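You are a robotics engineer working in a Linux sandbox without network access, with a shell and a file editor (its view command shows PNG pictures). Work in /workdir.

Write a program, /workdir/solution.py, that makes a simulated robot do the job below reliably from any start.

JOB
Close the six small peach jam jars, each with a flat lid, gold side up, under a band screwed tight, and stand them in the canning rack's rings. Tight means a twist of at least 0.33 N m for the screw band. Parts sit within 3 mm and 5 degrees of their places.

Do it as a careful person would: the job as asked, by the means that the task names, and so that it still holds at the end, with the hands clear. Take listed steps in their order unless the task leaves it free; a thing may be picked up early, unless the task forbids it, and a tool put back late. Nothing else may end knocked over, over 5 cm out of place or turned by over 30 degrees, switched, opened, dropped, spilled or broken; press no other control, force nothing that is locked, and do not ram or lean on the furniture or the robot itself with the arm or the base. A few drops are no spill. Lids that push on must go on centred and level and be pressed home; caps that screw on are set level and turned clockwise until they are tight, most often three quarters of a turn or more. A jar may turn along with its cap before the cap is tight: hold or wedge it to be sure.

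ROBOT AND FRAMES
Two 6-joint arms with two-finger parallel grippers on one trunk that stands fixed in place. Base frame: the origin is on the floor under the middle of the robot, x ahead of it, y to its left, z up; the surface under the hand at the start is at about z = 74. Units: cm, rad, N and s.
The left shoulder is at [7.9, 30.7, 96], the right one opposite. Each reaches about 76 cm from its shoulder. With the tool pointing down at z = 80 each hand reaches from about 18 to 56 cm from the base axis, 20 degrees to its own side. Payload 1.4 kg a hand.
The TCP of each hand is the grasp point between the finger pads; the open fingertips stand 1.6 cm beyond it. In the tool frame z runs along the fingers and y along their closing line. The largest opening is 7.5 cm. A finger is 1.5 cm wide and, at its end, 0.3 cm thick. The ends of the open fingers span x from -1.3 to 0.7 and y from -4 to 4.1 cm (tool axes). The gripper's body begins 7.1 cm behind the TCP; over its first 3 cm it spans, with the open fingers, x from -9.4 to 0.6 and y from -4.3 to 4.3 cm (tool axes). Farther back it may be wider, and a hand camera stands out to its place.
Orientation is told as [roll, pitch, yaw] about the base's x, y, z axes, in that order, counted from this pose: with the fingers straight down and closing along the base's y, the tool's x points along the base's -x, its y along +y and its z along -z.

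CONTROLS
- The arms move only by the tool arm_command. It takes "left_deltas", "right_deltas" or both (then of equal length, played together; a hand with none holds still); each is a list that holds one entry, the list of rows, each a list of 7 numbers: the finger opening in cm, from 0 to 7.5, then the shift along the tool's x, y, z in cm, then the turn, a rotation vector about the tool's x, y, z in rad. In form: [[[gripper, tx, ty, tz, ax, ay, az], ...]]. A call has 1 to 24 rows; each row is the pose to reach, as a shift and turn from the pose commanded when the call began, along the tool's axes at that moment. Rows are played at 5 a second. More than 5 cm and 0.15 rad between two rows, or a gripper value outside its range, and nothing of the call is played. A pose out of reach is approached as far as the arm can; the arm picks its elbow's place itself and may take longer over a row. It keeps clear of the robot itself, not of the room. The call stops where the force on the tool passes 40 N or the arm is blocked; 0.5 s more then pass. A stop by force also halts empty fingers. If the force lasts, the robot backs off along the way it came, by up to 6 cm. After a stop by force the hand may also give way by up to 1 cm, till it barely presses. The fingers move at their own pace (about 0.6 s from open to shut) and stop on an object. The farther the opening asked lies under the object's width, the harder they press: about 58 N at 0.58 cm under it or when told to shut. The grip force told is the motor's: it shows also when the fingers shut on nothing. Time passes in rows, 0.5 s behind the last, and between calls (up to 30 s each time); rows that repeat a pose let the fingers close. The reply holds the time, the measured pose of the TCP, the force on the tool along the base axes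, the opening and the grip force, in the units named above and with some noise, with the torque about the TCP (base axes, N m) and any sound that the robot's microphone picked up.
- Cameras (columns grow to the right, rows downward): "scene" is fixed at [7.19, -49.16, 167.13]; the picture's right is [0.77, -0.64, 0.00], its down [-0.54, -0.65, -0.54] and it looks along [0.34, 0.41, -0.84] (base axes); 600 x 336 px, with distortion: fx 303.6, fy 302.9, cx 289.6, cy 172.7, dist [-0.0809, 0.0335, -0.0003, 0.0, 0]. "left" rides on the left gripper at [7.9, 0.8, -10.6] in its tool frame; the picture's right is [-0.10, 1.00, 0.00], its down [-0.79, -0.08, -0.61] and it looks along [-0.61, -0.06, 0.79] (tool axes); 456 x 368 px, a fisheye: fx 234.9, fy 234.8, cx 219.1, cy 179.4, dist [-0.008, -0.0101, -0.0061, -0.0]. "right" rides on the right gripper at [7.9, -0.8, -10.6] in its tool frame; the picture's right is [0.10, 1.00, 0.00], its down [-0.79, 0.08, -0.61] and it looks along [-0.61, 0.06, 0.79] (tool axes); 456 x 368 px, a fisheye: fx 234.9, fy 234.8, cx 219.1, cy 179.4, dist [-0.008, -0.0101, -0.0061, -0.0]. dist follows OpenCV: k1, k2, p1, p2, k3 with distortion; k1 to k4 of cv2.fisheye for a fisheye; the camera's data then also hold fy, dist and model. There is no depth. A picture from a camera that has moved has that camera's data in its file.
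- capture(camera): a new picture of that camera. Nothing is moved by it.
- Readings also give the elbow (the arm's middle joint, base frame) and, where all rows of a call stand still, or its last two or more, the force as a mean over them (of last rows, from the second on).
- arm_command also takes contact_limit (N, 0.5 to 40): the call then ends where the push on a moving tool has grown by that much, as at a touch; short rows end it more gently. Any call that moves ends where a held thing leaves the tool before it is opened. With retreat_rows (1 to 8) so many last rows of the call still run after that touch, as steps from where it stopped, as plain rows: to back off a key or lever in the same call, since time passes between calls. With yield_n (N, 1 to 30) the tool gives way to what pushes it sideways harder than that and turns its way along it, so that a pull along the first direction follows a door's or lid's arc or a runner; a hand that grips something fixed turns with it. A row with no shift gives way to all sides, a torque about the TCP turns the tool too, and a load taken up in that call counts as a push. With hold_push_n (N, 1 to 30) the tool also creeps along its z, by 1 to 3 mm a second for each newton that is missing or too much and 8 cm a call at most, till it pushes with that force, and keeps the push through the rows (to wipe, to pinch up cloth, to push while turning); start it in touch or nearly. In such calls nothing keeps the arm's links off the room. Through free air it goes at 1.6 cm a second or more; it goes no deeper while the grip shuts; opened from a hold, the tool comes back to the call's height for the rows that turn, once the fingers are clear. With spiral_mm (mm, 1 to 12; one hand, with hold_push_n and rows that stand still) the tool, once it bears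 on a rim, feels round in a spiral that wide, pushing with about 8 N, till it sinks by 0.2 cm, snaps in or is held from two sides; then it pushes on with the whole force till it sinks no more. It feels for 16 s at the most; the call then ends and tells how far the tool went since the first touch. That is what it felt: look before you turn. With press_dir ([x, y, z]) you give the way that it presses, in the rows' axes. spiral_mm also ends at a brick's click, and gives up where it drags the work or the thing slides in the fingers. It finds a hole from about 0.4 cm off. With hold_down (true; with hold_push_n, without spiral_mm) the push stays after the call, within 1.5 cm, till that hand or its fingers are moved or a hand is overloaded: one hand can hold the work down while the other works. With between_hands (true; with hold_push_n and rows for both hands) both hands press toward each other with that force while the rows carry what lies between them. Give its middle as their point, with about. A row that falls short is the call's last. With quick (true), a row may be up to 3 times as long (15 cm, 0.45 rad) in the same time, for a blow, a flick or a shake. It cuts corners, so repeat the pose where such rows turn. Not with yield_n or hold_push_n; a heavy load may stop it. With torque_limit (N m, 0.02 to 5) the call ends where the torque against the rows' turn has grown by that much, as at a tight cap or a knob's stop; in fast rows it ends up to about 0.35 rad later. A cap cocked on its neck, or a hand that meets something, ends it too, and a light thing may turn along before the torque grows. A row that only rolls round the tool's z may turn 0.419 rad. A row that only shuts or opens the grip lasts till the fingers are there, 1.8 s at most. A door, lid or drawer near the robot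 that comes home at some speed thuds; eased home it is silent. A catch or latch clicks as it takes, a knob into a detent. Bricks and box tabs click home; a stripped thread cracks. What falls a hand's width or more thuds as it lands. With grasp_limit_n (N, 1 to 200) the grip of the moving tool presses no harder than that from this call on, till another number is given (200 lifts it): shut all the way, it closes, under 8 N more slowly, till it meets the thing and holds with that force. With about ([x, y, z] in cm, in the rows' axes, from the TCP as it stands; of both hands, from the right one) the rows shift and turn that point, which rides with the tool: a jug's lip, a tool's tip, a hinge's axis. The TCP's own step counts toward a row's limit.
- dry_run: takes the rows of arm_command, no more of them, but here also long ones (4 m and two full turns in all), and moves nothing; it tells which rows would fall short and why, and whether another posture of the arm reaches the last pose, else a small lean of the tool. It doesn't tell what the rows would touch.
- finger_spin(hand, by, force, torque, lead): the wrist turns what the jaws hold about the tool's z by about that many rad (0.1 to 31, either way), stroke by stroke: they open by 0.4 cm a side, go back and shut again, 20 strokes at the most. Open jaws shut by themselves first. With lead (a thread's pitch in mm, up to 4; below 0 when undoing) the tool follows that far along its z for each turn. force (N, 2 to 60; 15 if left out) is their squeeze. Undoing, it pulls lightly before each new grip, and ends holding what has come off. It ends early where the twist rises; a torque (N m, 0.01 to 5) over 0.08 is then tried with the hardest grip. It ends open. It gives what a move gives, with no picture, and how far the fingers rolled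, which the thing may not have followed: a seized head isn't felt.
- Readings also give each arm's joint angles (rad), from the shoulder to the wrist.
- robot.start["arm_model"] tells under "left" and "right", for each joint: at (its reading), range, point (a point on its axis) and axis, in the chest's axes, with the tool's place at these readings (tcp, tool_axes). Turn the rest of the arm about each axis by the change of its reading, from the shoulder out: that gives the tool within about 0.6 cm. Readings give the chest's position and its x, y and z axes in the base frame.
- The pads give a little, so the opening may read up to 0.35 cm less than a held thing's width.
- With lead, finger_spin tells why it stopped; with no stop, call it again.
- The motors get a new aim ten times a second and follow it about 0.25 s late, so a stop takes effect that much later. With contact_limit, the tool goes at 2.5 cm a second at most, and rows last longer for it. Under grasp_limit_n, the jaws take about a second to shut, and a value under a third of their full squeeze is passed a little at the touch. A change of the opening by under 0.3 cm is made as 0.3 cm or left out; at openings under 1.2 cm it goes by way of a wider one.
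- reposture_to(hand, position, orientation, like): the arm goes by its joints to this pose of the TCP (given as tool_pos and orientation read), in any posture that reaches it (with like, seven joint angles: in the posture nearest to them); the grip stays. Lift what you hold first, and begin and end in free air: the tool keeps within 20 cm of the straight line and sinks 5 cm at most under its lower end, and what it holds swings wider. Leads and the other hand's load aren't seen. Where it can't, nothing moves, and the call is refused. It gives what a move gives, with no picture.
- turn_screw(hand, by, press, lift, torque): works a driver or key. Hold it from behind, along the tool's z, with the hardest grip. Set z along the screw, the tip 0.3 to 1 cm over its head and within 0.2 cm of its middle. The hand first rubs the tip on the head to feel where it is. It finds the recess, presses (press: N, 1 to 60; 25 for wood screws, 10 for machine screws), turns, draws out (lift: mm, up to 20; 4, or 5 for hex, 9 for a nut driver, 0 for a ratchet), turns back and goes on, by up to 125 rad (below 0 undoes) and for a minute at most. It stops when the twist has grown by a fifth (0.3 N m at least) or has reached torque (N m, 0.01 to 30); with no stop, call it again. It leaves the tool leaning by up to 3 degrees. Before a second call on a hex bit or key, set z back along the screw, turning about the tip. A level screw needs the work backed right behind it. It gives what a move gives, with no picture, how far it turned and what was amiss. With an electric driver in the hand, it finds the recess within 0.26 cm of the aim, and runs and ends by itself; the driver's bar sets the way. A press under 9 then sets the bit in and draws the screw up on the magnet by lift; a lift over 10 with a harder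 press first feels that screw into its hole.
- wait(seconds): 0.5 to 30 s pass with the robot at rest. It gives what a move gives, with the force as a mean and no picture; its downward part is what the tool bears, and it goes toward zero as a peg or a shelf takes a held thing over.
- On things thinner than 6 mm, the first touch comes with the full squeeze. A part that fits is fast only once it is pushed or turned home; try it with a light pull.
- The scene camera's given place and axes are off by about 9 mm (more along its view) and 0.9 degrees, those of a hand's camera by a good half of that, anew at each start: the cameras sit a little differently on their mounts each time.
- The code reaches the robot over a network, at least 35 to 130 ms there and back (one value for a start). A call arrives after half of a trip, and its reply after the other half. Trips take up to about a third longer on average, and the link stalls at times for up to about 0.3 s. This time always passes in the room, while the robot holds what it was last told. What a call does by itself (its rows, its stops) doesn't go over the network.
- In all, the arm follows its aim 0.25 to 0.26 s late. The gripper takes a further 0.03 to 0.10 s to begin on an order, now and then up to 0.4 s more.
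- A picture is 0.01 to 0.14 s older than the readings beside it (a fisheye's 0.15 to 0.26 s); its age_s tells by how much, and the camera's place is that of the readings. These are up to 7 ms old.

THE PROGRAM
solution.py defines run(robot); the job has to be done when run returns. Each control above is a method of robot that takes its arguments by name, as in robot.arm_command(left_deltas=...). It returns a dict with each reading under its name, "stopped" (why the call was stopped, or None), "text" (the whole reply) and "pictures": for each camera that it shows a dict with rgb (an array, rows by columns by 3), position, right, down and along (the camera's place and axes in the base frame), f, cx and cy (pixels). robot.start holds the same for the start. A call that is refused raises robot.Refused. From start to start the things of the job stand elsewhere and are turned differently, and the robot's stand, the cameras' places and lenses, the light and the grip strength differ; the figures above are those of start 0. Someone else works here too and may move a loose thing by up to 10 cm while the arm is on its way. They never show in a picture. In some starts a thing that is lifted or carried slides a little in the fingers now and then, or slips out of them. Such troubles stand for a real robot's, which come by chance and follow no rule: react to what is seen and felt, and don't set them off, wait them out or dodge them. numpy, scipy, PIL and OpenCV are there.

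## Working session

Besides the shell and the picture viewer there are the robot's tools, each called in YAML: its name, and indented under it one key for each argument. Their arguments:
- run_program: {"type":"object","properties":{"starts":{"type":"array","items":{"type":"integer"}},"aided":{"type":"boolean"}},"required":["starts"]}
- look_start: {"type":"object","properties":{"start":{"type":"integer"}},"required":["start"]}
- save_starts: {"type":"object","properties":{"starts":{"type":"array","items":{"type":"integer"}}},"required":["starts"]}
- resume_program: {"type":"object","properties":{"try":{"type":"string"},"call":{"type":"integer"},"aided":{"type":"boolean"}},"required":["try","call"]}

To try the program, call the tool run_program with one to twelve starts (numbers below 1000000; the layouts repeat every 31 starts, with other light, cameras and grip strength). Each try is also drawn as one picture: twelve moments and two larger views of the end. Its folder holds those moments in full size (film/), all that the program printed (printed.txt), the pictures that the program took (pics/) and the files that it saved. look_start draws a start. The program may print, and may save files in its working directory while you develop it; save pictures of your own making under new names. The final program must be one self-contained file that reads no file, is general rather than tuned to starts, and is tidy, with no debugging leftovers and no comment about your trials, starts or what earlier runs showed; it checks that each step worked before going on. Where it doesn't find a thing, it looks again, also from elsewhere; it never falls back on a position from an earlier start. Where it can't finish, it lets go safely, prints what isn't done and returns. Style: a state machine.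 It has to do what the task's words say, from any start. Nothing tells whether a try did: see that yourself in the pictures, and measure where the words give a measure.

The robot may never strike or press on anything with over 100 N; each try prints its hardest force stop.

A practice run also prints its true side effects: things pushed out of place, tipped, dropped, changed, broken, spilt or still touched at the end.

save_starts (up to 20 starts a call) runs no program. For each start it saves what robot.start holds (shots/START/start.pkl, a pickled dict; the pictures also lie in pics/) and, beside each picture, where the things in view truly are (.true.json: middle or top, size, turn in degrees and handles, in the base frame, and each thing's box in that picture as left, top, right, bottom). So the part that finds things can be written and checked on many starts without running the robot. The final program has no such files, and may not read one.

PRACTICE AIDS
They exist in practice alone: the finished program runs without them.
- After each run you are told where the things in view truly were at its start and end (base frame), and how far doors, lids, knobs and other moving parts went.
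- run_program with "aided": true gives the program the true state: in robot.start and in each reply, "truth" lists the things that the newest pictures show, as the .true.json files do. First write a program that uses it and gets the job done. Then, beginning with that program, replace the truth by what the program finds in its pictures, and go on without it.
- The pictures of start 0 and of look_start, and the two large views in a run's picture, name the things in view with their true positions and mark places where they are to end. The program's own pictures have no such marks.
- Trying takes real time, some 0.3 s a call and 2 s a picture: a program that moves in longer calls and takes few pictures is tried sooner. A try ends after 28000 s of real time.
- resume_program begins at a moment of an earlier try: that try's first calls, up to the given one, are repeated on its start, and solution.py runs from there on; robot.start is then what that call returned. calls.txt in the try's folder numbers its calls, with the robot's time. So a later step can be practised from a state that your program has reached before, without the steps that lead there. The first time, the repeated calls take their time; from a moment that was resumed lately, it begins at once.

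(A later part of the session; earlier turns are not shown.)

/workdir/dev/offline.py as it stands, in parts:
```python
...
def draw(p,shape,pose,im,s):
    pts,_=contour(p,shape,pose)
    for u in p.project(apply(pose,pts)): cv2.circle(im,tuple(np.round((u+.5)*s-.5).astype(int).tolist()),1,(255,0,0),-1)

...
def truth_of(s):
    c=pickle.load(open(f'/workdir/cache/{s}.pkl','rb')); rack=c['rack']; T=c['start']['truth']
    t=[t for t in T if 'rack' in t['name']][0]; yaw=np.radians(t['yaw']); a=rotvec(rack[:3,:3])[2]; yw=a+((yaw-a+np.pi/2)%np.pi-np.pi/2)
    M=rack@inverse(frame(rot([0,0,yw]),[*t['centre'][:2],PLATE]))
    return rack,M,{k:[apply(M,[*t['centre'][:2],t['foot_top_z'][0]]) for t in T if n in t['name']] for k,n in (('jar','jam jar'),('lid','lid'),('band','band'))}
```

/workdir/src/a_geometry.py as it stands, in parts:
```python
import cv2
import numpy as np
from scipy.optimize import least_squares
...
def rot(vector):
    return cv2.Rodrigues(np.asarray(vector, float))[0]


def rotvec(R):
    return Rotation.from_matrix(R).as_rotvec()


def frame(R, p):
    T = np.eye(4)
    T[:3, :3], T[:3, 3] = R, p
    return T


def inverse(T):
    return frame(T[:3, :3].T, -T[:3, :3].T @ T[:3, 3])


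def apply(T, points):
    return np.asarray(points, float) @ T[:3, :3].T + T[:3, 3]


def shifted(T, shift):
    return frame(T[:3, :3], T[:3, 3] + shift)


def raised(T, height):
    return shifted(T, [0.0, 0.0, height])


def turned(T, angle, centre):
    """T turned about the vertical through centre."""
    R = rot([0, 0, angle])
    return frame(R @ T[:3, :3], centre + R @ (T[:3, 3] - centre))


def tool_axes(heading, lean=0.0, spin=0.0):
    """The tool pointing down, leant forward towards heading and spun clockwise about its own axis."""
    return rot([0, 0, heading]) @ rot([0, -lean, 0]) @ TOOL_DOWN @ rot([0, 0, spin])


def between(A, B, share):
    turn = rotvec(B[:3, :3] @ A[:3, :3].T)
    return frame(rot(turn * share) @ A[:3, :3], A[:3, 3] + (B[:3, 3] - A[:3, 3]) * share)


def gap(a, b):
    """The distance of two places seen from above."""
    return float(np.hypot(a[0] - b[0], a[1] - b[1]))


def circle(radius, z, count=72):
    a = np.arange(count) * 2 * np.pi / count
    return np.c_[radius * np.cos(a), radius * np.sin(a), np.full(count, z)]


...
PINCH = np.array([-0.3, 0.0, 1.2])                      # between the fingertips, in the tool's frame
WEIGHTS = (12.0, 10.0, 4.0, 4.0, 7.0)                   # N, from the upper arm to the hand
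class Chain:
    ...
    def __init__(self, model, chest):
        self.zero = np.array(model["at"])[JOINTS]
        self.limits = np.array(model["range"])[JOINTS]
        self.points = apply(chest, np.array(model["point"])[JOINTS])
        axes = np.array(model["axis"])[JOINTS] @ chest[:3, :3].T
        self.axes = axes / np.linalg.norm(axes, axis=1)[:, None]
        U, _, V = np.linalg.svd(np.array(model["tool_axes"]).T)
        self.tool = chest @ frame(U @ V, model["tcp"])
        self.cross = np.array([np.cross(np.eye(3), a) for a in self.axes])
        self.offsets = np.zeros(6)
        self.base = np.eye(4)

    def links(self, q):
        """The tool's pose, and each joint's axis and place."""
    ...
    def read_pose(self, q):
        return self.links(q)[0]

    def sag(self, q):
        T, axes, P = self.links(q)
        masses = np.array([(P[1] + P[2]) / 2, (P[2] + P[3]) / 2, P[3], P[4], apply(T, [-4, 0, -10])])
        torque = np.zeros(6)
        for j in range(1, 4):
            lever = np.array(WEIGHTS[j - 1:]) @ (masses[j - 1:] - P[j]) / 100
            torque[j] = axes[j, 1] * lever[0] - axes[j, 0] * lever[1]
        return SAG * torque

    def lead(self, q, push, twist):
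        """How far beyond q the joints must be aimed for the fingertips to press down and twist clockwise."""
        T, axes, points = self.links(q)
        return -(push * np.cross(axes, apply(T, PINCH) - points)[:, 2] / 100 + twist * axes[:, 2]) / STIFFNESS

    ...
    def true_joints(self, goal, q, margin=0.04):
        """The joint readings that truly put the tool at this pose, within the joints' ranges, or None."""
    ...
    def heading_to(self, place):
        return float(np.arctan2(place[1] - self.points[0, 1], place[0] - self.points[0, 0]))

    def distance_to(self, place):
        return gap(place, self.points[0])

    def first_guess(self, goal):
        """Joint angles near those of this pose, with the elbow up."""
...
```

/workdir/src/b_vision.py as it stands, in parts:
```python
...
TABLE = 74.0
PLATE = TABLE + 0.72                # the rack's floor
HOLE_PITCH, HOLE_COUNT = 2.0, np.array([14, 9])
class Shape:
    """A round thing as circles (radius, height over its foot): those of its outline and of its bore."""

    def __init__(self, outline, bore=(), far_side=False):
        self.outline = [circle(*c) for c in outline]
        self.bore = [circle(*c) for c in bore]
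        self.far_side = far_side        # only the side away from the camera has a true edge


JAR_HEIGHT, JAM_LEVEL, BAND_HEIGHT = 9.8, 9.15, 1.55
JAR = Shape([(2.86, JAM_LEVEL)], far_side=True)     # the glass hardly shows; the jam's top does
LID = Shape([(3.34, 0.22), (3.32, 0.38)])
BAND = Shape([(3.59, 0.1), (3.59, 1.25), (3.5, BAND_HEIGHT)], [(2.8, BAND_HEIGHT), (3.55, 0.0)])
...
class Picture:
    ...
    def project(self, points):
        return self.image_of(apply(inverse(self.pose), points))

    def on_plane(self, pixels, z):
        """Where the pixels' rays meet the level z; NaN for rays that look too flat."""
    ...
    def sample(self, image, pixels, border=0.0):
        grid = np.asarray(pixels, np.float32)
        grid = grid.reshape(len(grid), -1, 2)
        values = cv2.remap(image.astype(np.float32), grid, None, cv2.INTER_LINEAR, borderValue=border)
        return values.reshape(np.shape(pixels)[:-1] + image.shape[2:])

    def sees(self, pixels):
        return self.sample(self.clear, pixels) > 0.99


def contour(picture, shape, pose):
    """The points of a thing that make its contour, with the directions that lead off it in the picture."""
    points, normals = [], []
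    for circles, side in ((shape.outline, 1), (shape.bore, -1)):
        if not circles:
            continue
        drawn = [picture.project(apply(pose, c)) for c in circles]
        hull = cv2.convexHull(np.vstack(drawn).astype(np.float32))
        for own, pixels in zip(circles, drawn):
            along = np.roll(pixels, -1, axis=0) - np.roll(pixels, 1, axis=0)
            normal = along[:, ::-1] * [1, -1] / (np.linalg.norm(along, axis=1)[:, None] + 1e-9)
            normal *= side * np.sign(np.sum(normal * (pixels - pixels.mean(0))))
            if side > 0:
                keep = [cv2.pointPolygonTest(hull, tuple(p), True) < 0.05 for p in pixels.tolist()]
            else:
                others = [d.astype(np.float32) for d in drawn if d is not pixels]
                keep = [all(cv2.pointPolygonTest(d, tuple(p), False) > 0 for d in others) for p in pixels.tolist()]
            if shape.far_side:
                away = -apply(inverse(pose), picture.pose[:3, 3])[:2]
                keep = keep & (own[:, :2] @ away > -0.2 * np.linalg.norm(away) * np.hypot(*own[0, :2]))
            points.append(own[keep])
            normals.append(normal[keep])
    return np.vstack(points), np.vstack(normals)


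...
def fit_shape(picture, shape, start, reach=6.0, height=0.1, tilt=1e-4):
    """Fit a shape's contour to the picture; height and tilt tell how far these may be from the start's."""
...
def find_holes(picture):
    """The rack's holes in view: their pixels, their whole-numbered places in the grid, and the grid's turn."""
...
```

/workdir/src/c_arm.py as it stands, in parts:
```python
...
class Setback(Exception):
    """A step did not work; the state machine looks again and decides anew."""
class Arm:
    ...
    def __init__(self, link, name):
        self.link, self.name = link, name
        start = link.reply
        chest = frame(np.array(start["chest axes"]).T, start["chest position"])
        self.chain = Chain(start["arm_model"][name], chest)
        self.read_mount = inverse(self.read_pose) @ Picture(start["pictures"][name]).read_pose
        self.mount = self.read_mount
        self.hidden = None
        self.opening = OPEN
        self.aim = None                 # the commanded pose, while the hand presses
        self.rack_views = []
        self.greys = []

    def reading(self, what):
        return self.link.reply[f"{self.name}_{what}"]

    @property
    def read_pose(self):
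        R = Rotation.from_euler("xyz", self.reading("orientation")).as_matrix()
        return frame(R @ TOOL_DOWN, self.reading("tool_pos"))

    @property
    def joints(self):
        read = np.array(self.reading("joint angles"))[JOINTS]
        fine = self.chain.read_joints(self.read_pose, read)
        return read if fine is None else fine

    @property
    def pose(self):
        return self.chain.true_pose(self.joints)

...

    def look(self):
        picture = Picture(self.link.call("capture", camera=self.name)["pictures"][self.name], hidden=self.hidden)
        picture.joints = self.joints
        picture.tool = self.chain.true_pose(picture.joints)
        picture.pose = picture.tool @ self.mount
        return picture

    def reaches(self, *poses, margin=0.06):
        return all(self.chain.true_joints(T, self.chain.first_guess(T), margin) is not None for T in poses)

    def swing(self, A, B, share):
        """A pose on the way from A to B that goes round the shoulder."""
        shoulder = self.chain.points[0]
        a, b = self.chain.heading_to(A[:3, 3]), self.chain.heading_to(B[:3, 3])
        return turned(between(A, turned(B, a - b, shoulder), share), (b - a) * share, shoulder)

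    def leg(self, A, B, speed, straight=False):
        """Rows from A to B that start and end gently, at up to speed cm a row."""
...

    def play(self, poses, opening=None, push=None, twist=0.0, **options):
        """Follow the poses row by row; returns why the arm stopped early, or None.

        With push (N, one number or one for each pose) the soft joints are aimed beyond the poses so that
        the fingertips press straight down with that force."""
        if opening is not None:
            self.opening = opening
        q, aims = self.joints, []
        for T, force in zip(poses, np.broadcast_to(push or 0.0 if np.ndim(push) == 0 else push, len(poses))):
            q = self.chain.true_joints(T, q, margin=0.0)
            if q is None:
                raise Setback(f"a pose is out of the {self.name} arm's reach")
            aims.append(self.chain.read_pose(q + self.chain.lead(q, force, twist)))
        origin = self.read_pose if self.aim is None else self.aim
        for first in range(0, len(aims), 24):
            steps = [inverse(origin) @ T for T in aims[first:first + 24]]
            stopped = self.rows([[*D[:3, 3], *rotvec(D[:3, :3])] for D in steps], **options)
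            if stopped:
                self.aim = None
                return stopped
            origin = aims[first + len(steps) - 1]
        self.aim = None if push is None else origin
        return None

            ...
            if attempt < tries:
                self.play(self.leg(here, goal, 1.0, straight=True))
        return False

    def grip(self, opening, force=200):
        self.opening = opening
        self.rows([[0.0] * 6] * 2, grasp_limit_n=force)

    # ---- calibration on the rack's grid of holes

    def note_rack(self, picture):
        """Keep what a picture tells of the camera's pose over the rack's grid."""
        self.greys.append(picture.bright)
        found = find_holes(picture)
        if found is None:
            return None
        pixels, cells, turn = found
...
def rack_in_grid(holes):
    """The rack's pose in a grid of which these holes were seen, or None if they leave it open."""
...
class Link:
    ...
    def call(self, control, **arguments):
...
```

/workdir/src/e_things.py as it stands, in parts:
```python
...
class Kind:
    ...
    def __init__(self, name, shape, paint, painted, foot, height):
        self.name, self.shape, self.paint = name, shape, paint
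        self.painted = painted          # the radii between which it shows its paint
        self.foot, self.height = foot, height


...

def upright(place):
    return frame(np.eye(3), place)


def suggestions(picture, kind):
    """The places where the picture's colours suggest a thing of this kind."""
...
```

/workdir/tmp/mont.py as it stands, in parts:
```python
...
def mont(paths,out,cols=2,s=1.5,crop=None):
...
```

View /workdir/tmp/a.png

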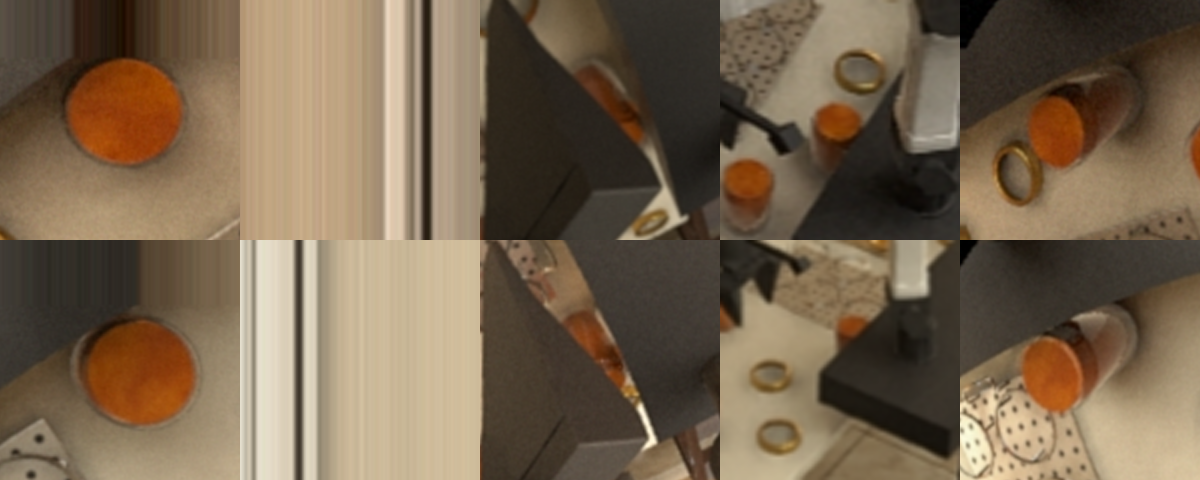

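```bash
cd /workdir
python - <<'E'
import re
def sub(path,a,b):
    s=open(path).read(); assert a in s,(path,a); open(path,'w').write(s.replace(a,b,1))
g='src/a_geometry.py'
sub(g,"import cv2\n","import time\n\nimport cv2\n")
sub(g,"def turned(T","def upright(place):\n    return frame(np.eye(3), place)\n\n\ndef turned(T")
sub(g,"        self.base = np.eye(4)\n","        self.base = np.eye(4)\n        self.load = 0.0                 # N, the weight that the hand bears\n")
sub(g,"P[3], P[4], apply(T, [-4, 0, -10])])","P[3], P[4], *apply(T, [[-4, 0, -10], PINCH])])")
sub(g,"np.array(WEIGHTS[j - 1:]) @","np.array([*WEIGHTS[j - 1:], self.load]) @")
c='src/c_arm.py'
s=open(c).read()
a=s.index("    def play(self"); b=s.index("    # ---- calibration")
s=s[:a]+'''    def play(self, poses, push=None, twist=0.0, load=None, **limit):
        """Follow the poses row by row; tells whether the given limit ended the move.

        The soft joints are aimed beyond the poses, so that they bear the load (N) and the fingertips press
        straight down with push (N, one number or one for each pose) and twist clockwise (N m)."""
        chain, q = self.chain, self.joints
        origin = chain.read_pose(q + chain.lead(q, -chain.load, 0.0)) if self.aim is None else self.aim
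        load = chain.load if load is None else load
        loads = np.interp(np.arange(len(poses)), [-1, min(3, len(poses) - 1)], [chain.load, load])
        aims = []
        for T, force, chain.load in zip(poses, np.zeros(len(poses)) + (0.0 if push is None else push), loads):
            q = chain.true_joints(T, q, margin=0.0)
            if q is None:
                raise Setback(f"a pose is out of the {self.name} arm's reach")
            aims.append(chain.read_pose(q + chain.lead(q, force - chain.load, twist)))
        for first in range(0, len(aims), 24):
            steps = [inverse(origin) @ T for T in aims[first:first + 24]]
            self.aim = None
            if self.rows([[*D[:3, 3], *rotvec(D[:3, :3])] for D in steps], **limit):
                return True
            origin = aims[first + len(steps) - 1]
        self.aim = None if push is None else origin
        return False

    def rows(self, rows, **options):
        rows = [[float(v) for v in (self.opening, *row)] for row in rows]
        stopped = self.link.call("arm_command", **{f"{self.name}_deltas": [rows]}, **options)["stopped"]
        if stopped and not ("torque_limit" in options and "torque" in stopped):
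            raise Setback(stopped)
        return bool(stopped)

    def path(self, start, goals, speed, straight=False):
        poses = []
        for goal in goals:
            poses += self.leg(start, goal, speed, straight)
            start = goal
        return poses

    def move(self, *goals, speed=3.5, straight=False, **options):
        self.play(self.path(self.pose, goals, speed, straight) + [goals[-1]], **options)

    def is_at(self, goal, within):
        error = inverse(self.pose) @ goal
        return np.all(np.abs(error[:3, 3]) < within) and np.linalg.norm(rotvec(error[:3, :3])) < 0.015

    def settle(self, goal, within, tries=4):
        """Creep to the goal until the tool is this near it along each of its axes; tells whether it is."""
        for _ in range(tries):
            if self.is_at(goal, within):
                return True
            self.play(self.leg(self.pose, goal, 1.0, straight=True))
            self.check_free()
        return self.is_at(goal, within)

    def descend(self, goal, step):
        """Go straight down to the goal in short steps, each of which mends the drift of the last."""
        height = self.pose[2, 3] - goal[2, 3]
        for rest in np.linspace(height, 0, max(int(np.ceil(height / step)), 1) + 1)[1:]:
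            self.play(self.leg(self.pose, raised(goal, rest), 0.6, straight=True))
            self.check_free()

    def check_free(self):
        if np.linalg.norm(self.force + [0, 0, self.chain.load]) > 7.0:
            raise Setback(f"the {self.name} hand has met something")

    def grip(self, opening, force=200):
        self.opening = opening
        self.rows([[0.0] * 6] * 2, grasp_limit_n=force)

'''+s[b:]
s=s.replace('''    def look(self):
''','''    @property
    def force(self):
        return np.array(self.reading("contact_force"))

    def look(self):
        time.sleep(0.5)                 # pictures are older than the readings, so the arm must have come to rest
''')
s=s.replace('''    def reaches(self, *poses, margin=0.06):
        return all(self.chain.true_joints(T, self.chain.first_guess(T), margin) is not None for T in poses)
''','''    def reaches(self, *poses, margin=0.06, bend=0.3):
        """Whether the arm gets to these poses in turn, clear of its joints' ends and with its elbow this bent."""
        q = self.chain.first_guess(poses[0])
        for T in poses:
            q = self.chain.true_joints(T, q, margin)
            if q is None or q[2] < bend:
                return False
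        return True
''')
open(c,'w').write(s)
sub('src/e_things.py','def upright(place):\n    return frame(np.eye(3), place)\n\n\n','')
E
cat > tmp/t30.py <<'E'
exec(open('dev/offline.py').read())
d,P=load('012_start9'); rack,M,T=truth_of(9); ims=[]
for r in (3.0,3.05,3.1):
    SIDE=Shape([(2.86,9.15)]+[(r,z) for z in np.arange(7.4,2,-.45)],far_side=True)
    for i,c in ((0,(31.56,13.17,74)),(1,(31.56,13.17,74)),(2,(31.56,13.17,74)),(3,(31.56,13.17,74)),(5,(24.09,-4.13,74.4)),(6,(24.4,-4.63,74))):
        p=P[i]; f=fit_shape(p,SIDE,upright(np.array(c)+[.2,.2,0]),12,0.1); print(r,i,f.place-c,'sup %.2f seen %.2f'%(f.support,f.seen),len(contour(p,SIDE,f.pose)[0]))
        if r==3.05: im=cv2.resize(p.rgb[...,::-1],None,fx=1.3,fy=1.3); draw(p,SIDE,f.pose,im,1.3); ims.append(im[:330,160:420])
mont(ims,'tmp/a.png',6,1)
E
python tmp/t30.py
```

```text
3.0 0 [ 0.03  0.11 -0.  ] sup 0.76 seen 1.00 42
3.0 1 [ 0.4  -0.11  0.06] sup 0.52 seen 0.89 65
3.0 2 [0.21 0.01 0.11] sup 0.60 seen 1.00 65
3.0 3 [ 0.21 -0.05 -0.01] sup 0.42 seen 1.00 26Traceback (most recent call last):
  File "/workdir/tmp/t30.py", line 6, in <module>
    p=P[i]; f=fit_shape(p,SIDE,upright(np.array(c)+[.2,.2,0]),12,0.1); print(r,i,f.place-c,'sup %.2f seen %.2f'%(f.support,f.seen),len(contour(p,SIDE,f.pose)[0]))
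              ~~~~~~~~~^^^^^^^^^^^^^^^^^^^^^^^^^^^^^^^^^^^^^^^^^^^^^^
  File "/workdir/src/b_vision.py", line 164, in fit_shape
    offsets, distinct, seen = find_edges(picture, pixels, normals, span)
                              ~~~~~~~~~~^^^^^^^^^^^^^^^^^^^^^^^^^^^^^^^^
  File "/workdir/src/b_vision.py", line 121, in find_edges
    seen = picture.sees(lines)
  File "/workdir/src/b_vision.py", line 84, in sees
    return self.sample(self.clear, pixels) > 0.99
           ~~~~~~~~~~~^^^^^^^^^^^^^^^^^^^^
  File "/workdir/src/b_vision.py", line 79, in sample
    grid = grid.reshape(len(grid), -1, 2)
ValueError: cannot reshape array of size 0 into shape (0,newaxis,2)
```

View /workdir/tmp/a.png

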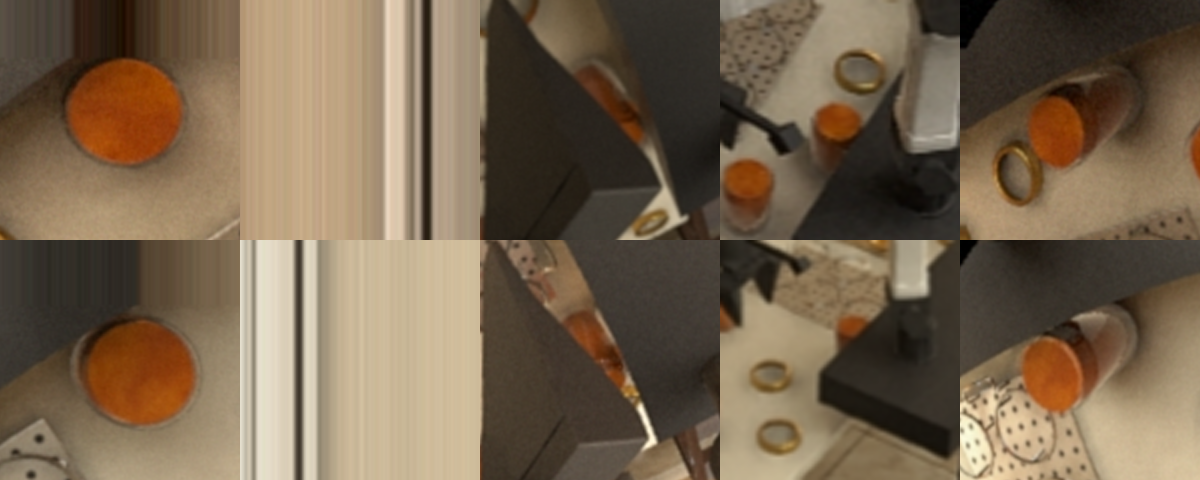

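```bash
cd /workdir; python - <<'E'
def sub(path,a,b):
    s=open(path).read(); assert a in s,(path,a); open(path,'w').write(s.replace(a,b,1))
v='src/b_vision.py'
sub(v,'''    def __init__(self, outline, bore=(), far_side=False):
''','''    def __init__(self, outline, bore=(), on_jar=False):
''')
sub(v,"        self.far_side = far_side        # only the side away from the camera has a true edge\n","        self.on_jar = on_jar            # the outline's lower side merges with the jam, whose flanks count instead\n")
sub(v,"far_side=True)","on_jar=True)")
sub(v,"JAR = Shape(","FLANK_RADIUS, FLANK_LEVELS = 3.05, np.arange(2.5, 7.3, 0.4)\nJAR = Shape(")
sub(v,'''            if shape.far_side:
                away = -apply(inverse(pose), picture.pose[:3, 3])[:2]
                keep = keep & (own[:, :2] @ away > -0.2 * np.linalg.norm(away) * np.hypot(*own[0, :2]))
            points.append(own[keep])
            normals.append(normal[keep])
''','''            if shape.on_jar:
                up = picture.project(apply(pose, own + [0, 0, 0.1])) - pixels
                keep = keep & (np.sum(normal * up, axis=1) > -0.1 * np.linalg.norm(up, axis=1))
            points.append(own[keep])
            normals.append(normal[keep])
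    x, y, z = apply(inverse(pose), picture.pose[:3, 3])
    if shape.on_jar and np.hypot(x, y) > max(z - JAR_HEIGHT, 2 * FLANK_RADIUS):
        for side in (-1, 1):
            angle = np.arctan2(y, x) + side * np.arccos(FLANK_RADIUS / np.hypot(x, y))
            out = np.array([np.cos(angle), np.sin(angle), 0.0])
            flank = FLANK_RADIUS * out + np.outer(FLANK_LEVELS, [0, 0, 1])
            normal = picture.project(apply(pose, flank + 0.1 * out)) - picture.project(apply(pose, flank))
            points.append(flank)
            normals.append(normal / np.linalg.norm(normal, axis=1)[:, None])
''')
s=open('src/e_things.py').read().replace('far_side','on_jar'); open('src/e_things.py','w').write(s)
E
cat > tmp/t30.py <<'E'
exec(open('dev/offline.py').read())
d,P=load('012_start9'); rack,M,T=truth_of(9); ims=[]
for FLANK_RADIUS in (3.0,3.1):
    for i,c in ((0,(31.56,13.17,74)),(1,(31.56,13.17,74)),(2,(31.56,13.17,74)),(3,(31.56,13.17,74)),(5,(24.09,-4.13,74.4)),(6,(24.4,-4.63,74))):
        p=P[i]; f=fit_shape(p,JAR,upright(np.array(c)+[.2,.2,0]),12,0.1); print(FLANK_RADIUS,i,f.place-c,'sup %.2f seen %.2f'%(f.support,f.seen),len(contour(p,JAR,f.pose)[0]))
        if FLANK_RADIUS==3.0: im=cv2.resize(p.rgb[...,::-1],None,fx=1.5,fy=1.5); draw(p,JAR,f.pose,im,1.5); ims.append(im[:360,220:460])
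mont(ims,'tmp/a.png',6,1)
E
python tmp/t30.py
```

```text
3.0 0 [ 0.02  0.11 -0.  ] sup 0.77 seen 1.00 44
3.0 1 [ 0.43 -0.13  0.05] sup 0.58 seen 0.88 65
3.0 2 [ 0.43 -0.09  0.06] sup 0.54 seen 1.00 65
3.0 3 [ 0.42 -0.27 -0.04] sup 0.69 seen 1.00 55
3.0 5 [ 0.12 -0.56 -0.05] sup 0.43 seen 1.00 56
3.0 6 [ 0.27 -0.85  0.02] sup 0.34 seen 0.97 66
3.1 0 [ 0.02  0.11 -0.  ] sup 0.77 seen 1.00 44
3.1 1 [ 0.47 -0.09  0.05] sup 0.59 seen 0.88 66
3.1 2 [ 0.56 -0.24  0.03] sup 0.54 seen 1.00 65
3.1 3 [ 0.55 -0.34 -0.02] sup 0.73 seen 1.00 55
3.1 5 [ 0.36 -1.01  0.01] sup 0.39 seen 1.00 56
3.1 6 [ 0.2  -0.95  0.02] sup 0.32 seen 0.97 65
```

View /workdir/tmp/a.png

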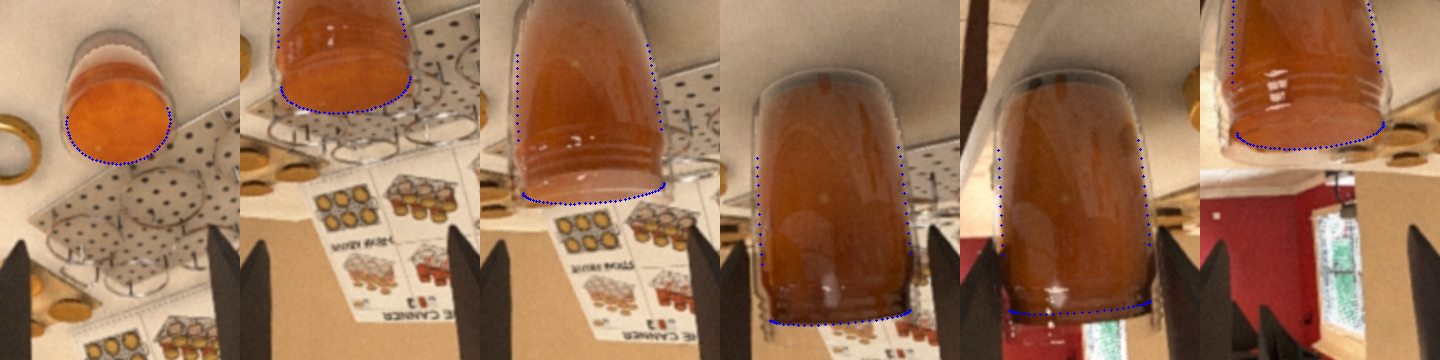

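```bash
cd /workdir; python - <<'E'
def sub(path,a,b):
    s=open(path).read(); assert a in s,(path,a); open(path,'w').write(s.replace(a,b,1))
sub('src/b_vision.py',"= 3.05, np.arange","= 2.92, np.arange")
sub('src/c_arm.py','''        return turned(between(A, turned(B, a - b, shoulder), share), (b - a) * share, shoulder)
''','''        start, end = (np.arctan2(*(rot([0, 0, -h]) @ T[:3, 1] * [-1, 1, 0])[:2]) for T, h in ((A, a), (B, b)))
        T = between(A, turned(turned(B, start - end, B[:3, 3]), a - b, shoulder), share)
        return turned(turned(T, (end - start) * share, T[:3, 3]), (b - a) * share, shoulder)
''')
sub('src/c_arm.py','''"""A pose on the way from A to B that goes round the shoulder."""''','''"""A pose on the way from A to B that goes round the shoulder and keeps the wrist unwound."""''')
sub('src/c_arm.py',"        self.rack_views = []\n","        self.hold = None\n        self.rack_views = []\n")
E
cat > src/e_things.py <<'E'
# ---------------------------------------------------------------- finding the things

BOARD, POST = TABLE + 1.0, TABLE + 1.8      # the tops of the lids' board and of its posts
LEDGE_LEVELS = (80.0, 86.5)                 # the plate that bears the arms may reach over the table
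CELL = 0.4
AREA = np.stack(np.meshgrid(np.arange(10, 90, CELL), np.arange(-68, 86, CELL), [0.0], indexing="ij"), -1)[:, :, 0]


def ramp(values, low, high):
    return np.clip((values - low) / (high - low), 0, 1)


def jam_paint(picture):
    return ramp(picture.colour, 0.25, 0.45) * ramp(picture.redness, 0.36, 0.44)


def gold_paint(picture):
    return ramp(picture.colour, 0.24, 0.38) * ramp(picture.redness, 0.44, 0.38)


def brass_paint(picture):
    return ramp(picture.colour, 0.07, 0.2) * ramp(picture.redness, 0.5, 0.42)


@dataclass(eq=False)
class Kind:
    """How a sort of thing looks and how it is held."""
    name: str
    shape: Shape
    paint: object       # marks the pixels that have its colour
    painted: tuple      # the radii between which its top has that colour
    feet: tuple         # the levels on which it may stand
    radius: float
    height: float
    tip: float          # the fingertips' height over its foot when it is gripped
    hover: float        # the hand waits this far above that for a last look
    squeeze: float
    weight: float


OPEN_JAR = Kind("open jar", JAR, jam_paint, (0, 2.6), (TABLE,), 3.35, JAR_HEIGHT, 5.9, 5.2, 200, 4.2)
LIDDED_JAR = Kind("jar with a lid", LID_ON_JAR, gold_paint, (0, 3.1), (TABLE,), 3.35, 10.0, 5.9, 5.4, 200, 4.2)
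CLOSED_JAR = Kind("closed jar", BAND_ON_JAR, gold_paint, (0, 3.3), (TABLE, PLATE), 3.62, 10.2, 8.4, 2.4, 200, 4.3)
FLAT_LID = Kind("lid", LID, gold_paint, (0, 3.1), (POST, TABLE), 3.35, 0.4, -0.5, 2.0, 12, 0.0)
SCREW_BAND = Kind("band", BAND, brass_paint, (2.9, 3.6), (TABLE,), 3.62, BAND_HEIGHT, 0.35, 1.8, 40, 0.0)
JARS = (OPEN_JAR, LIDDED_JAR, CLOSED_JAR)


@dataclass(eq=False)
class Thing:
    kind: Kind
    place: np.ndarray       # the middle of its foot
    tight: bool = False
    troubles: int = 0

    @property
    def top(self):
        return self.place + [0, 0, self.kind.height]


def suggestions(picture, kind, foot):
    """The places where the picture's colours suggest a thing of this kind."""
    level = foot + kind.shape.outline[-1][0, 2]
    points = AREA + [0, 0, level]
    pixels = picture.project(points)
    near = np.linalg.norm(points - picture.pose[:3, 3], axis=-1) < 2.5 * (picture.pose[2, 3] - level)
    paint = (picture.sample(kind.paint(picture), pixels) - 0.5) * (picture.sees(pixels) & near)
    radius = np.hypot(*np.mgrid[-13:14, -13:14]) * CELL
    low, high = kind.painted
    own = (radius >= low) & (radius <= high)
    others = [zone / zone.sum() for zone in (abs(radius - high - 1.15) < 0.45, radius < low - 1.3) if zone.any()]
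    score = cv2.filter2D(paint.astype(np.float32), -1, (own / own.sum() - np.mean(others, axis=0)).astype(np.float32))
    return AREA[(score > 0.35) & (score >= cv2.dilate(score, np.ones((9, 9), np.uint8)))] + [0, 0, foot]


def paint_share(picture, kind, place):
    """How much of the thing's top has its colour, or None if it is not in view."""
    pixels = picture.project(place + circle(kind.painted[1] - 0.4, kind.shape.outline[-1][0, 2], 24))
    seen = picture.sees(pixels)
    return picture.sample(kind.paint(picture), pixels)[seen].mean() if seen.mean() > 0.6 else None


def find_things(pictures):
    """The things whose contours the pictures show, the surest first."""
    sightings = []
    for picture, kind in product(pictures, (*JARS, FLAT_LID, SCREW_BAND)):
        for foot in kind.feet:
            for place in suggestions(picture, kind, foot):
                fit = fit_shape(picture, kind.shape, upright(place), reach=5.0, height=0.02)
                if fit.support > 0.62 and fit.seen > 0.6:
                    nearness = 30 / np.linalg.norm(fit.place - picture.pose[:3, 3])
                    sightings.append((kind, foot, fit.place, (fit.support - 0.6) * fit.seen * nearness ** 2))
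    claims = []
    for kind, foot, place, _ in sightings:
        places, merits = zip(*[(p, m) for k, f, p, m in sightings if k is kind and f == foot and gap(p, place) < 1.2])
        claims.append((sum(merits), Thing(kind, np.r_[np.average(places, axis=0, weights=merits)[:2], foot])))
    things = []
    for merit, thing in sorted(claims, key=lambda claim: -claim[0]):
        if merit < 0.07 or any(gap(thing.place, other.place) < 5.5 for other in things):
            continue
        if thing.kind in JARS:
            shares = [paint_share(p, thing.kind, thing.place) for p in pictures if gap(p.pose[:3, 3], thing.place) < 42]
            shares = [share for share in shares if share is not None]
            if not shares or np.mean(np.array(shares) > 0.5) < 0.6:
                continue
        things.append(thing)
    return things


def rack_holes(picture):
    found = find_holes(picture)
    return np.empty((0, 3)) if found is None else picture.on_plane(found[0], PLATE)


def rack_shift(rack, holes):
    """How far these holes lie off those of a rack at this pose, or None if they don't belong to it."""
    cells = apply(inverse(rack), holes)[:, :2] / HOLE_PITCH + (HOLE_COUNT - 1) / 2
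    errors = (cells - np.clip(np.round(cells), 0, HOLE_COUNT - 1)) * HOLE_PITCH
    shift = np.median(errors, axis=0)
    fitting = np.mean(np.linalg.norm(errors - shift, axis=1) < 0.35) > 0.85 and np.linalg.norm(shift) < 0.7
    return rack[:3, :2] @ shift if fitting else None


def find_rack(views):
    """The rack's pose from the holes seen in several views, or None."""
    holes = max(views, key=len)
    distances, nearest = cKDTree(holes).query(holes, 3)
    steps = (holes[nearest[:, 1:]] - holes[:, None])[distances[:, 1:] < 1.2 * HOLE_PITCH]
    R = rot([0, 0, np.angle(np.exp(4j * np.arctan2(steps[:, 1], steps[:, 0])).mean()) / 4])
    phase = np.angle(np.exp(2j * np.pi * (holes @ R)[:, :2] / HOLE_PITCH).mean(axis=0))
    grid = frame(R, R @ [*phase * HOLE_PITCH / (2 * np.pi), PLATE])
    rack = rack_in_grid(apply(inverse(grid), np.vstack(views)))
    return None if rack is None else grid @ rack


def find_ledge(picture):
    """How far forward the dark plate under the arms reaches, from a picture taken above its edge."""
    xs, ys = np.arange(12.0, 21.0, 0.1), picture.pose[1, 3] + np.arange(-16.0, 16.0)
    reaches = []
    for z in LEDGE_LEVELS:
        pixels = picture.project(np.stack(np.meshgrid(xs, ys, [z]), -1)[:, :, 0])
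        seen = picture.sees(pixels)
        bright = np.log(picture.sample(picture.bright, pixels) + 0.05)
        step = ((bright[:, 4:] - bright[:, :-4]) * (seen[:, 4:] & seen[:, :-4])).sum(axis=0)
        reaches.append(xs[2 + np.argmax(step)])
    return float(np.clip(min(reaches), 14.5, 18.5))


E
cat > src/f_plan.py <<'E'
# ---------------------------------------------------------------- planning grips and ways

RING_TOP = TABLE + 3.2
RINGS = np.array([[x, y, 0.0] for x in (-9.65, 0.0, 9.65) for y in (-4.8, 4.8)])
HOLD = np.array([-0.3, 0.0, 0.75])          # a held thing's axis goes through this point of the tool
TIP_CORNERS = np.array([[0.65, 0.0, 1.6], [-1.0, 0.0, 1.6]])
CLOSE_SIGHT = np.array([-0.14, 0.0, 0.99])  # the camera looks past a held thing this way
LEANS = (0.3, 0.45, 0.15, 0.6, 0.75, 0.0, 0.9, 1.05, -0.3, -0.45, -0.6)
SWINGS = (0.0, 0.25, -0.25, 0.5, -0.5, 0.8, -0.8, 1.1, -1.1, 1.45, -1.45, 1.8, -1.8)
BENDS = (0.6, 0.3)                          # of the elbow: a stretched arm moves less exactly
FULL_STROKE = np.linspace(1.9, -1.9, 20)


def hand_points():
    """Points on the open hand with its wrist and camera, in the tool's frame."""
    points = [(x, 0.0, -12.4) for x in (0.0, 2.0, 4.0, 6.0)]
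    points += product((6.9, 9.7), (-2.2, 0.0, 2.2), (-13.7, -10.8))
    for z, back, side in ((1.6, -1.0, 4.1), (0.0, -2.3, 4.3), (-2.0, -3.9, 4.7), (-3.5, -5.4, 5.4),
                          (-5.0, -9.4, 7.2), (-7.0, -9.4, 7.2), (-9.0, -9.4, 4.5)):
        across = (-side, side) if z > -6 else np.linspace(-side, side, 5)
        points += product(np.linspace(back, 0.65, int((0.65 - back) / 2.5) + 2), across, [z])
    wrist = [circle(r, z, 8) - [4.4, 0, 0] for r, z in ((3, -13), (3, -17), (3.5, -21), (4.5, -25), (4.5, -29))]
    return np.vstack([points, *wrist])


HAND = hand_points()
LEEWAY = np.minimum(0.05 + 0.15 * (1.6 - HAND[:, 2]), 0.9)


class Hold:
    """A way to hold a thing: the tool's lean, and the thing's foot in the tool's frame."""

    def __init__(self, thing, lean):
        self.thing, self.lean = thing, lean
        R = tool_axes(0.0, lean)
        ground = TABLE if thing.place[2] < BOARD - 0.3 else BOARD
        tip = max(thing.kind.tip, ground + 0.1 - thing.place[2])
        self.foot = HOLD + R[2] * (min((TIP_CORNERS - HOLD) @ R[2]) - tip)

    def pose(self, arm, place, swing):
        """The tool's pose with the thing upright at this place, swung off the line from the shoulder."""
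        R = tool_axes(arm.chain.heading_to(place) + swing, self.lean)
        return frame(R, place - R @ self.foot)

    @property
    def in_tool(self):
        return frame(tool_axes(0.0, self.lean).T, self.foot)

    @property
    def points(self):
        kind = self.thing.kind
        return apply(self.in_tool, np.vstack([circle(kind.radius, z, 12) for z in np.linspace(0, kind.height, 3)]))


@dataclass
class Move:
    """A plan to carry a thing to a place."""
    arm: Arm
    hold: Hold
    pick: float         # the tool's swing where it takes the thing
    place: np.ndarray
    drop: float         # and where it puts it


class Scene:
    """What stands on the table and round it, and the free ways between."""

    def __init__(self, rack, ledge):
        self.rack, self.ledge = rack, ledge
        self.things = []
        self.posts = []
        self.footholds = []             # every place where a thing has stood: the table is there

    def of(self, *kinds):
        return [thing for thing in self.things if thing.kind in kinds]

    @property
    def rings(self):
        return apply(self.rack, RINGS)

    def ring_of(self, jar):
        return next((ring for ring in self.rings if gap(ring, jar.place) < 2.0), None)

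    def room(self, points, without=(), floor=True):
        """How far each point is from the nearest obstacle, but for the things left out."""
        x, y, z = np.moveaxis(points, -1, 0)
        along, across, _ = np.moveaxis(np.abs(apply(inverse(self.rack), points)), -1, 0)
        card = self.rack[0, 3] + np.abs(self.rack[0, :2]) @ [16.0, 9.2] + 5.5
        for far in self.footholds:
            card = np.maximum(card, np.where(np.abs(y - far[1]) < 11, far[0] + 6.0, 0))
        gaps = [np.maximum(np.minimum(np.maximum(along - 14.2, across - 9.2), np.maximum(along - 17, across - 4)),
                           z - RING_TOP),
                np.maximum(x - self.ledge, np.abs(z - np.mean(LEDGE_LEVELS)) - np.ptp(LEDGE_LEVELS) / 2),
                np.maximum(card + 0.4 * (z - TABLE) - x, np.abs(y - self.rack[1, 3]) - 38),
                z - TABLE + (0 if floor else 99)]
        columns = [(thing.place, thing.kind.radius, thing.top[2]) for thing in self.things if thing not in without]
        columns += [(post, 6.3, BOARD) for post in self.posts] + [((6, side), 6.0, 101.0) for side in (-30, 30)]
        gaps += [np.maximum(np.hypot(x - at[0], y - at[1]) - radius, z - top) for at, radius, top in columns]
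        return np.min(gaps, axis=0)

    def fits(self, poses, without=(), margin=0.0):
        """Whether the hand touches nothing at these poses."""
        return np.all(self.room(np.array([apply(T, HAND) for T in poses]), without) >= LEEWAY + margin)

    def swings(self, arm, hold, place, hover, bend, without=(), among=SWINGS):
        """The swings at which the hand can come down to hold a thing at this place."""
        for swing in among:
            T = hold.pose(arm, place, swing)
            poses = [raised(T, hover), raised(T, hover / 2), T]
            if self.fits(poses, (hold.thing, *without)) and arm.reaches(*poses, bend=bend):
                yield swing

    def lifted(self, arm, hold, place, swing):
        """The pose at which a thing is just clear of its place, and of the ledge."""
        forward = max(0.0, self.ledge + hold.thing.kind.radius + 1.8 - place[0])
        return shifted(hold.pose(arm, place, swing), [forward, 0.0, self.lift(place)])

    def lift(self, place):
        return RING_TOP + 1.3 - PLATE if abs(place[2] - PLATE) < 0.1 else 2.5

    def route(self, arm, start, goal, hold=None):
        """The rows of the lowest free way from start to goal, or None."""
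        points = HAND if hold is None else np.vstack([HAND, hold.points])
        shoulder, without = arm.chain.points[0], () if hold is None else (hold.thing,)

        def least(poses):
            return self.room(np.array([apply(T, points) for T in poses]), without).min(axis=1)

        def via(T, level, limit):
            r = arm.chain.distance_to(T[:3, 3])
            return frame(T[:3, :3], [*(shoulder + (T[:3, 3] - shoulder) * np.clip(r, 23, limit) / r)[:2], level])

        ends, low = least([start, goal]), max(start[2, 3], goal[2, 3])
        for growth, rise, limit in product((0.15, 0.0), (None, 0, 3, 6, 9, 12, 16), (99, 60, 52, 44, 36)):
            if limit < 99 and (rise is None or limit > max(arm.chain.distance_to(T[:3, 3]) for T in (start, goal))):
                continue
            vias = [] if rise is None else [(via(T, low + rise, limit), T) for T in (start, goal)]
            goals = [V for V, T in vias if np.linalg.norm(V[:3, 3] - T[:3, 3]) > 0.5] + [goal]
            poses = arm.path(start, goals, 2.5 if hold and hold.thing.kind in JARS else 3.5)
            places = np.array([T[:3, 3] for T in poses])
            needs = [end + growth * np.linalg.norm(places - T[:3, 3], axis=1) for end, T in zip(ends, (start, goal))]
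            if np.all(least(poses) >= np.minimum(np.minimum(*needs), 1.8) - 0.15) and arm.reaches(*poses, margin=0.02, bend=0.2):
                return poses
        return None

    def viewpoints(self, arm, thing, distance=20.0, axes=()):
        """Free poses from which the camera sees the thing's top unhidden; those with the given axes first."""
        heading = arm.chain.heading_to(thing.place)
        wishes = sorted(product(LEANS, SWINGS), key=lambda wish: abs(wish[0] - 0.1) + 0.4 * abs(wish[1]))
        for R in (*axes, *(tool_axes(heading + swing, lean) for lean, swing in wishes)):
            for reach in (distance, distance + 7):
                T = frame(R, thing.top - R @ (CLOSE_SIGHT * reach + arm.mount[:3, 3]))
                rays = np.linspace(thing.top + circle(2.5, 0, 6), apply(T, arm.mount[:3, 3]), 20)[3:]
                if self.fits([T], margin=1.2) and self.room(rays, (thing,)).min() > 0 and arm.reaches(T):
                    yield T

    def spots(self, radius, without=()):
        """Free places on the table, with the room to spare round a thing of this radius."""
        low, high = np.min(self.footholds, axis=0), np.max(self.footholds, axis=0)
        low[0] = min(low[0], self.rack[0, 3] - np.abs(self.rack[0, :2]) @ [14.0, 9.2] + 3.0)
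        xs, ys = np.arange(low[0] - 0.5, high[0], 1.0), np.arange(low[1], high[1], 1.0)
        places = np.stack(np.meshgrid(xs, ys, [TABLE]), -1).reshape(-1, 3)
        spare = np.minimum(self.room(places - [0, 0, 9], without, floor=False), places[:, 0] - self.ledge) - radius
        return places[spare > 1.0], spare[spare > 1.0]

    def stroke(self, arm, hold, place, without=(), height=0.0):
        """The longest clockwise run of swings through which the hand can turn what it holds at this place."""
        runs = [[]]
        for swing in FULL_STROKE:
            T = hold.pose(arm, place, swing)
            if self.fits([T], without) and arm.reaches(T, raised(T, height)):
                runs[-1].append(swing)
            else:
                runs.append([])
        return max(runs, key=len)

    def carry(self, arms, thing, places, without=()):
        """A move of the thing to the first of these places that one of the arms can manage, or None."""
        picks = {}
        for bend, place, arm, lean in product(BENDS, places, arms, LEANS):
            if max(arm.chain.distance_to(p) for p in (place, thing.place)) > 50.5 + 24 * lean:
                continue
            hold = Hold(thing, lean)
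            if (bend, arm, lean) not in picks:
                hover = thing.kind.hover + 1.0
                picks[bend, arm, lean] = list(islice(self.swings(arm, hold, thing.place, hover, bend, without), 2))
            if not picks[bend, arm, lean]:
                continue
            hover = max(self.lift(place), thing.kind.hover)
            for drop in islice(self.swings(arm, hold, place, hover, bend, without), 2):
                for pick in picks[bend, arm, lean]:
                    ends = self.lifted(arm, hold, thing.place, pick), self.lifted(arm, hold, place, drop)
                    if self.route(arm, *ends, hold):
                        return Move(arm, hold, pick, place, drop)
        return None


def best_apart(places, costs, count, apart=3.0):
    """The cheapest places that are not too near each other."""
    chosen = []
    for place in places[np.argsort(costs)]:
        if len(chosen) < count and all(gap(place, other) >= apart for other in chosen):
            chosen.append(place)
    return chosen


E
python - <<'E'
def sub(path,a,b):
    s=open(path).read(); assert a in s,(path,a); open(path,'w').write(s.replace(a,b,1))
sub('/workdir/src/a_geometry.py',"import time\n","import time\nfrom dataclasses import dataclass\nfrom itertools import islice, product\n")
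sub('/workdir/src/b_vision.py',"LID = Shape(","LID_ON_JAR = Shape([(3.34, 9.84), (3.32, 10.0)], on_jar=True)\nBAND_ON_JAR = Shape([(3.59, 9.85), (3.5, 10.15)], on_jar=True)\nLID = Shape(")
E
cat > tmp/t31.py <<'E'
exec(open('dev/offline.py').read())
out={}
for s in [0,1,2,3,5,6,8,10,12,13,14,19]:
    d,P=load(f'014_start{s}'); rack,M,T=truth_of(s); t=time.time(); th=find_things(P)
    views=[h for h in map(rack_holes,P) if len(h)]; r2=find_rack(views)
    print(s,'%.1fs'%(time.time()-t),{k.name:sum(t.kind is k for t in th) for k in (*JARS,FLAT_LID,SCREW_BAND) if any(t.kind is k for t in th)},'ledge %.1f %.1f'%(find_ledge(P[1]),find_ledge(P[7])),'rack',None if r2 is None else (r2[:2,3]-rack[:2,3]).round(1),[None if (x:=rack_shift(rack,h)) is None else round(float(np.hypot(*x[:2])),1) for h in views],[round(t.place[2],1) for t in th if t.kind is FLAT_LID and t.place[2]<75])
    out[s]=([(t.kind.name,t.place) for t in th],find_ledge(P[1]))
pickle.dump(out,open('tmp/layouts.pkl','wb'))
E
python tmp/t31.py
```

```text
0 3.0s {'open jar': 6, 'lid': 6, 'band': 6} ledge 16.6 16.4 rack [ 0.1 -0.1] [None, 0.1, 0.2, 0.3, 0.4, 0.2, 0.1, 0.1, 0.4] []
1 3.4s {'open jar': 5, 'lid': 6, 'band': 6} ledge 16.0 16.2 rack [0.  0.1] [0.1, 0.1, 0.2, 0.3] []
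2 2.9s {'open jar': 6, 'lid': 6, 'band': 6} ledge 15.5 15.4 rack [-0.   0.1] [None, 0.1, 0.1, 0.1, 0.2, 0.1, 0.1] []
3 3.1s {'open jar': 6, 'lid': 5, 'band': 6} ledge 16.1 15.8 rack [0.  0.2] [None, 0.1, 0.2, 0.2, 0.1, 0.1] []
5 2.9s {'open jar': 5, 'lid': 6, 'band': 6} ledge 16.7 16.7 rack [-0.   0.2] [0.1, 0.2, 0.2, 0.3, 0.2, 0.2] []
6 2.8s {'open jar': 6, 'lid': 6, 'band': 6} ledge 16.7 16.0 rack [-0.2 -0.1] [0.5, 0.2, 0.2, 0.2] []
8 3.1s {'open jar': 6, 'lid': 6, 'band': 6} ledge 15.9 15.7 rack [-0.1  0.3] [0.1, 0.3, 0.4, 0.3, 0.1, 0.3] []
10 2.5s {'open jar': 5, 'lid': 6, 'band': 6} ledge 15.3 15.2 rack [-0.   0.1] [0.2, 0.1, 0.2, 0.2, 0.1, 0.1] []
12 3.1s {'open jar': 6, 'lid': 6, 'band': 6} ledge 16.0 16.0 rack [ 0.1 -0.1] [0.3, 0.4, 0.5, 0.3, 0.3, 0.2, 0.1, 0.0] []
13 2.8s {'open jar': 6, 'lid': 6, 'band': 5} ledge 18.5 18.3 rack [-0.  -0.1] [0.1, 0.3, 0.2, 0.3, 0.4] []
14 2.7s {'open jar': 4, 'lid': 6, 'band': 6} ledge 15.7 15.6 rack [ 0.1 -0.1] [0.5, 0.2, 0.2, 0.1] []
19 3.0s {'open jar': 6, 'lid': 6, 'band': 6} ledge 15.9 16.1 rack [ 0.1 -0.1] [0.4, None, 0.1, 0.1, 0.1, 0.2, 0.2] []
```

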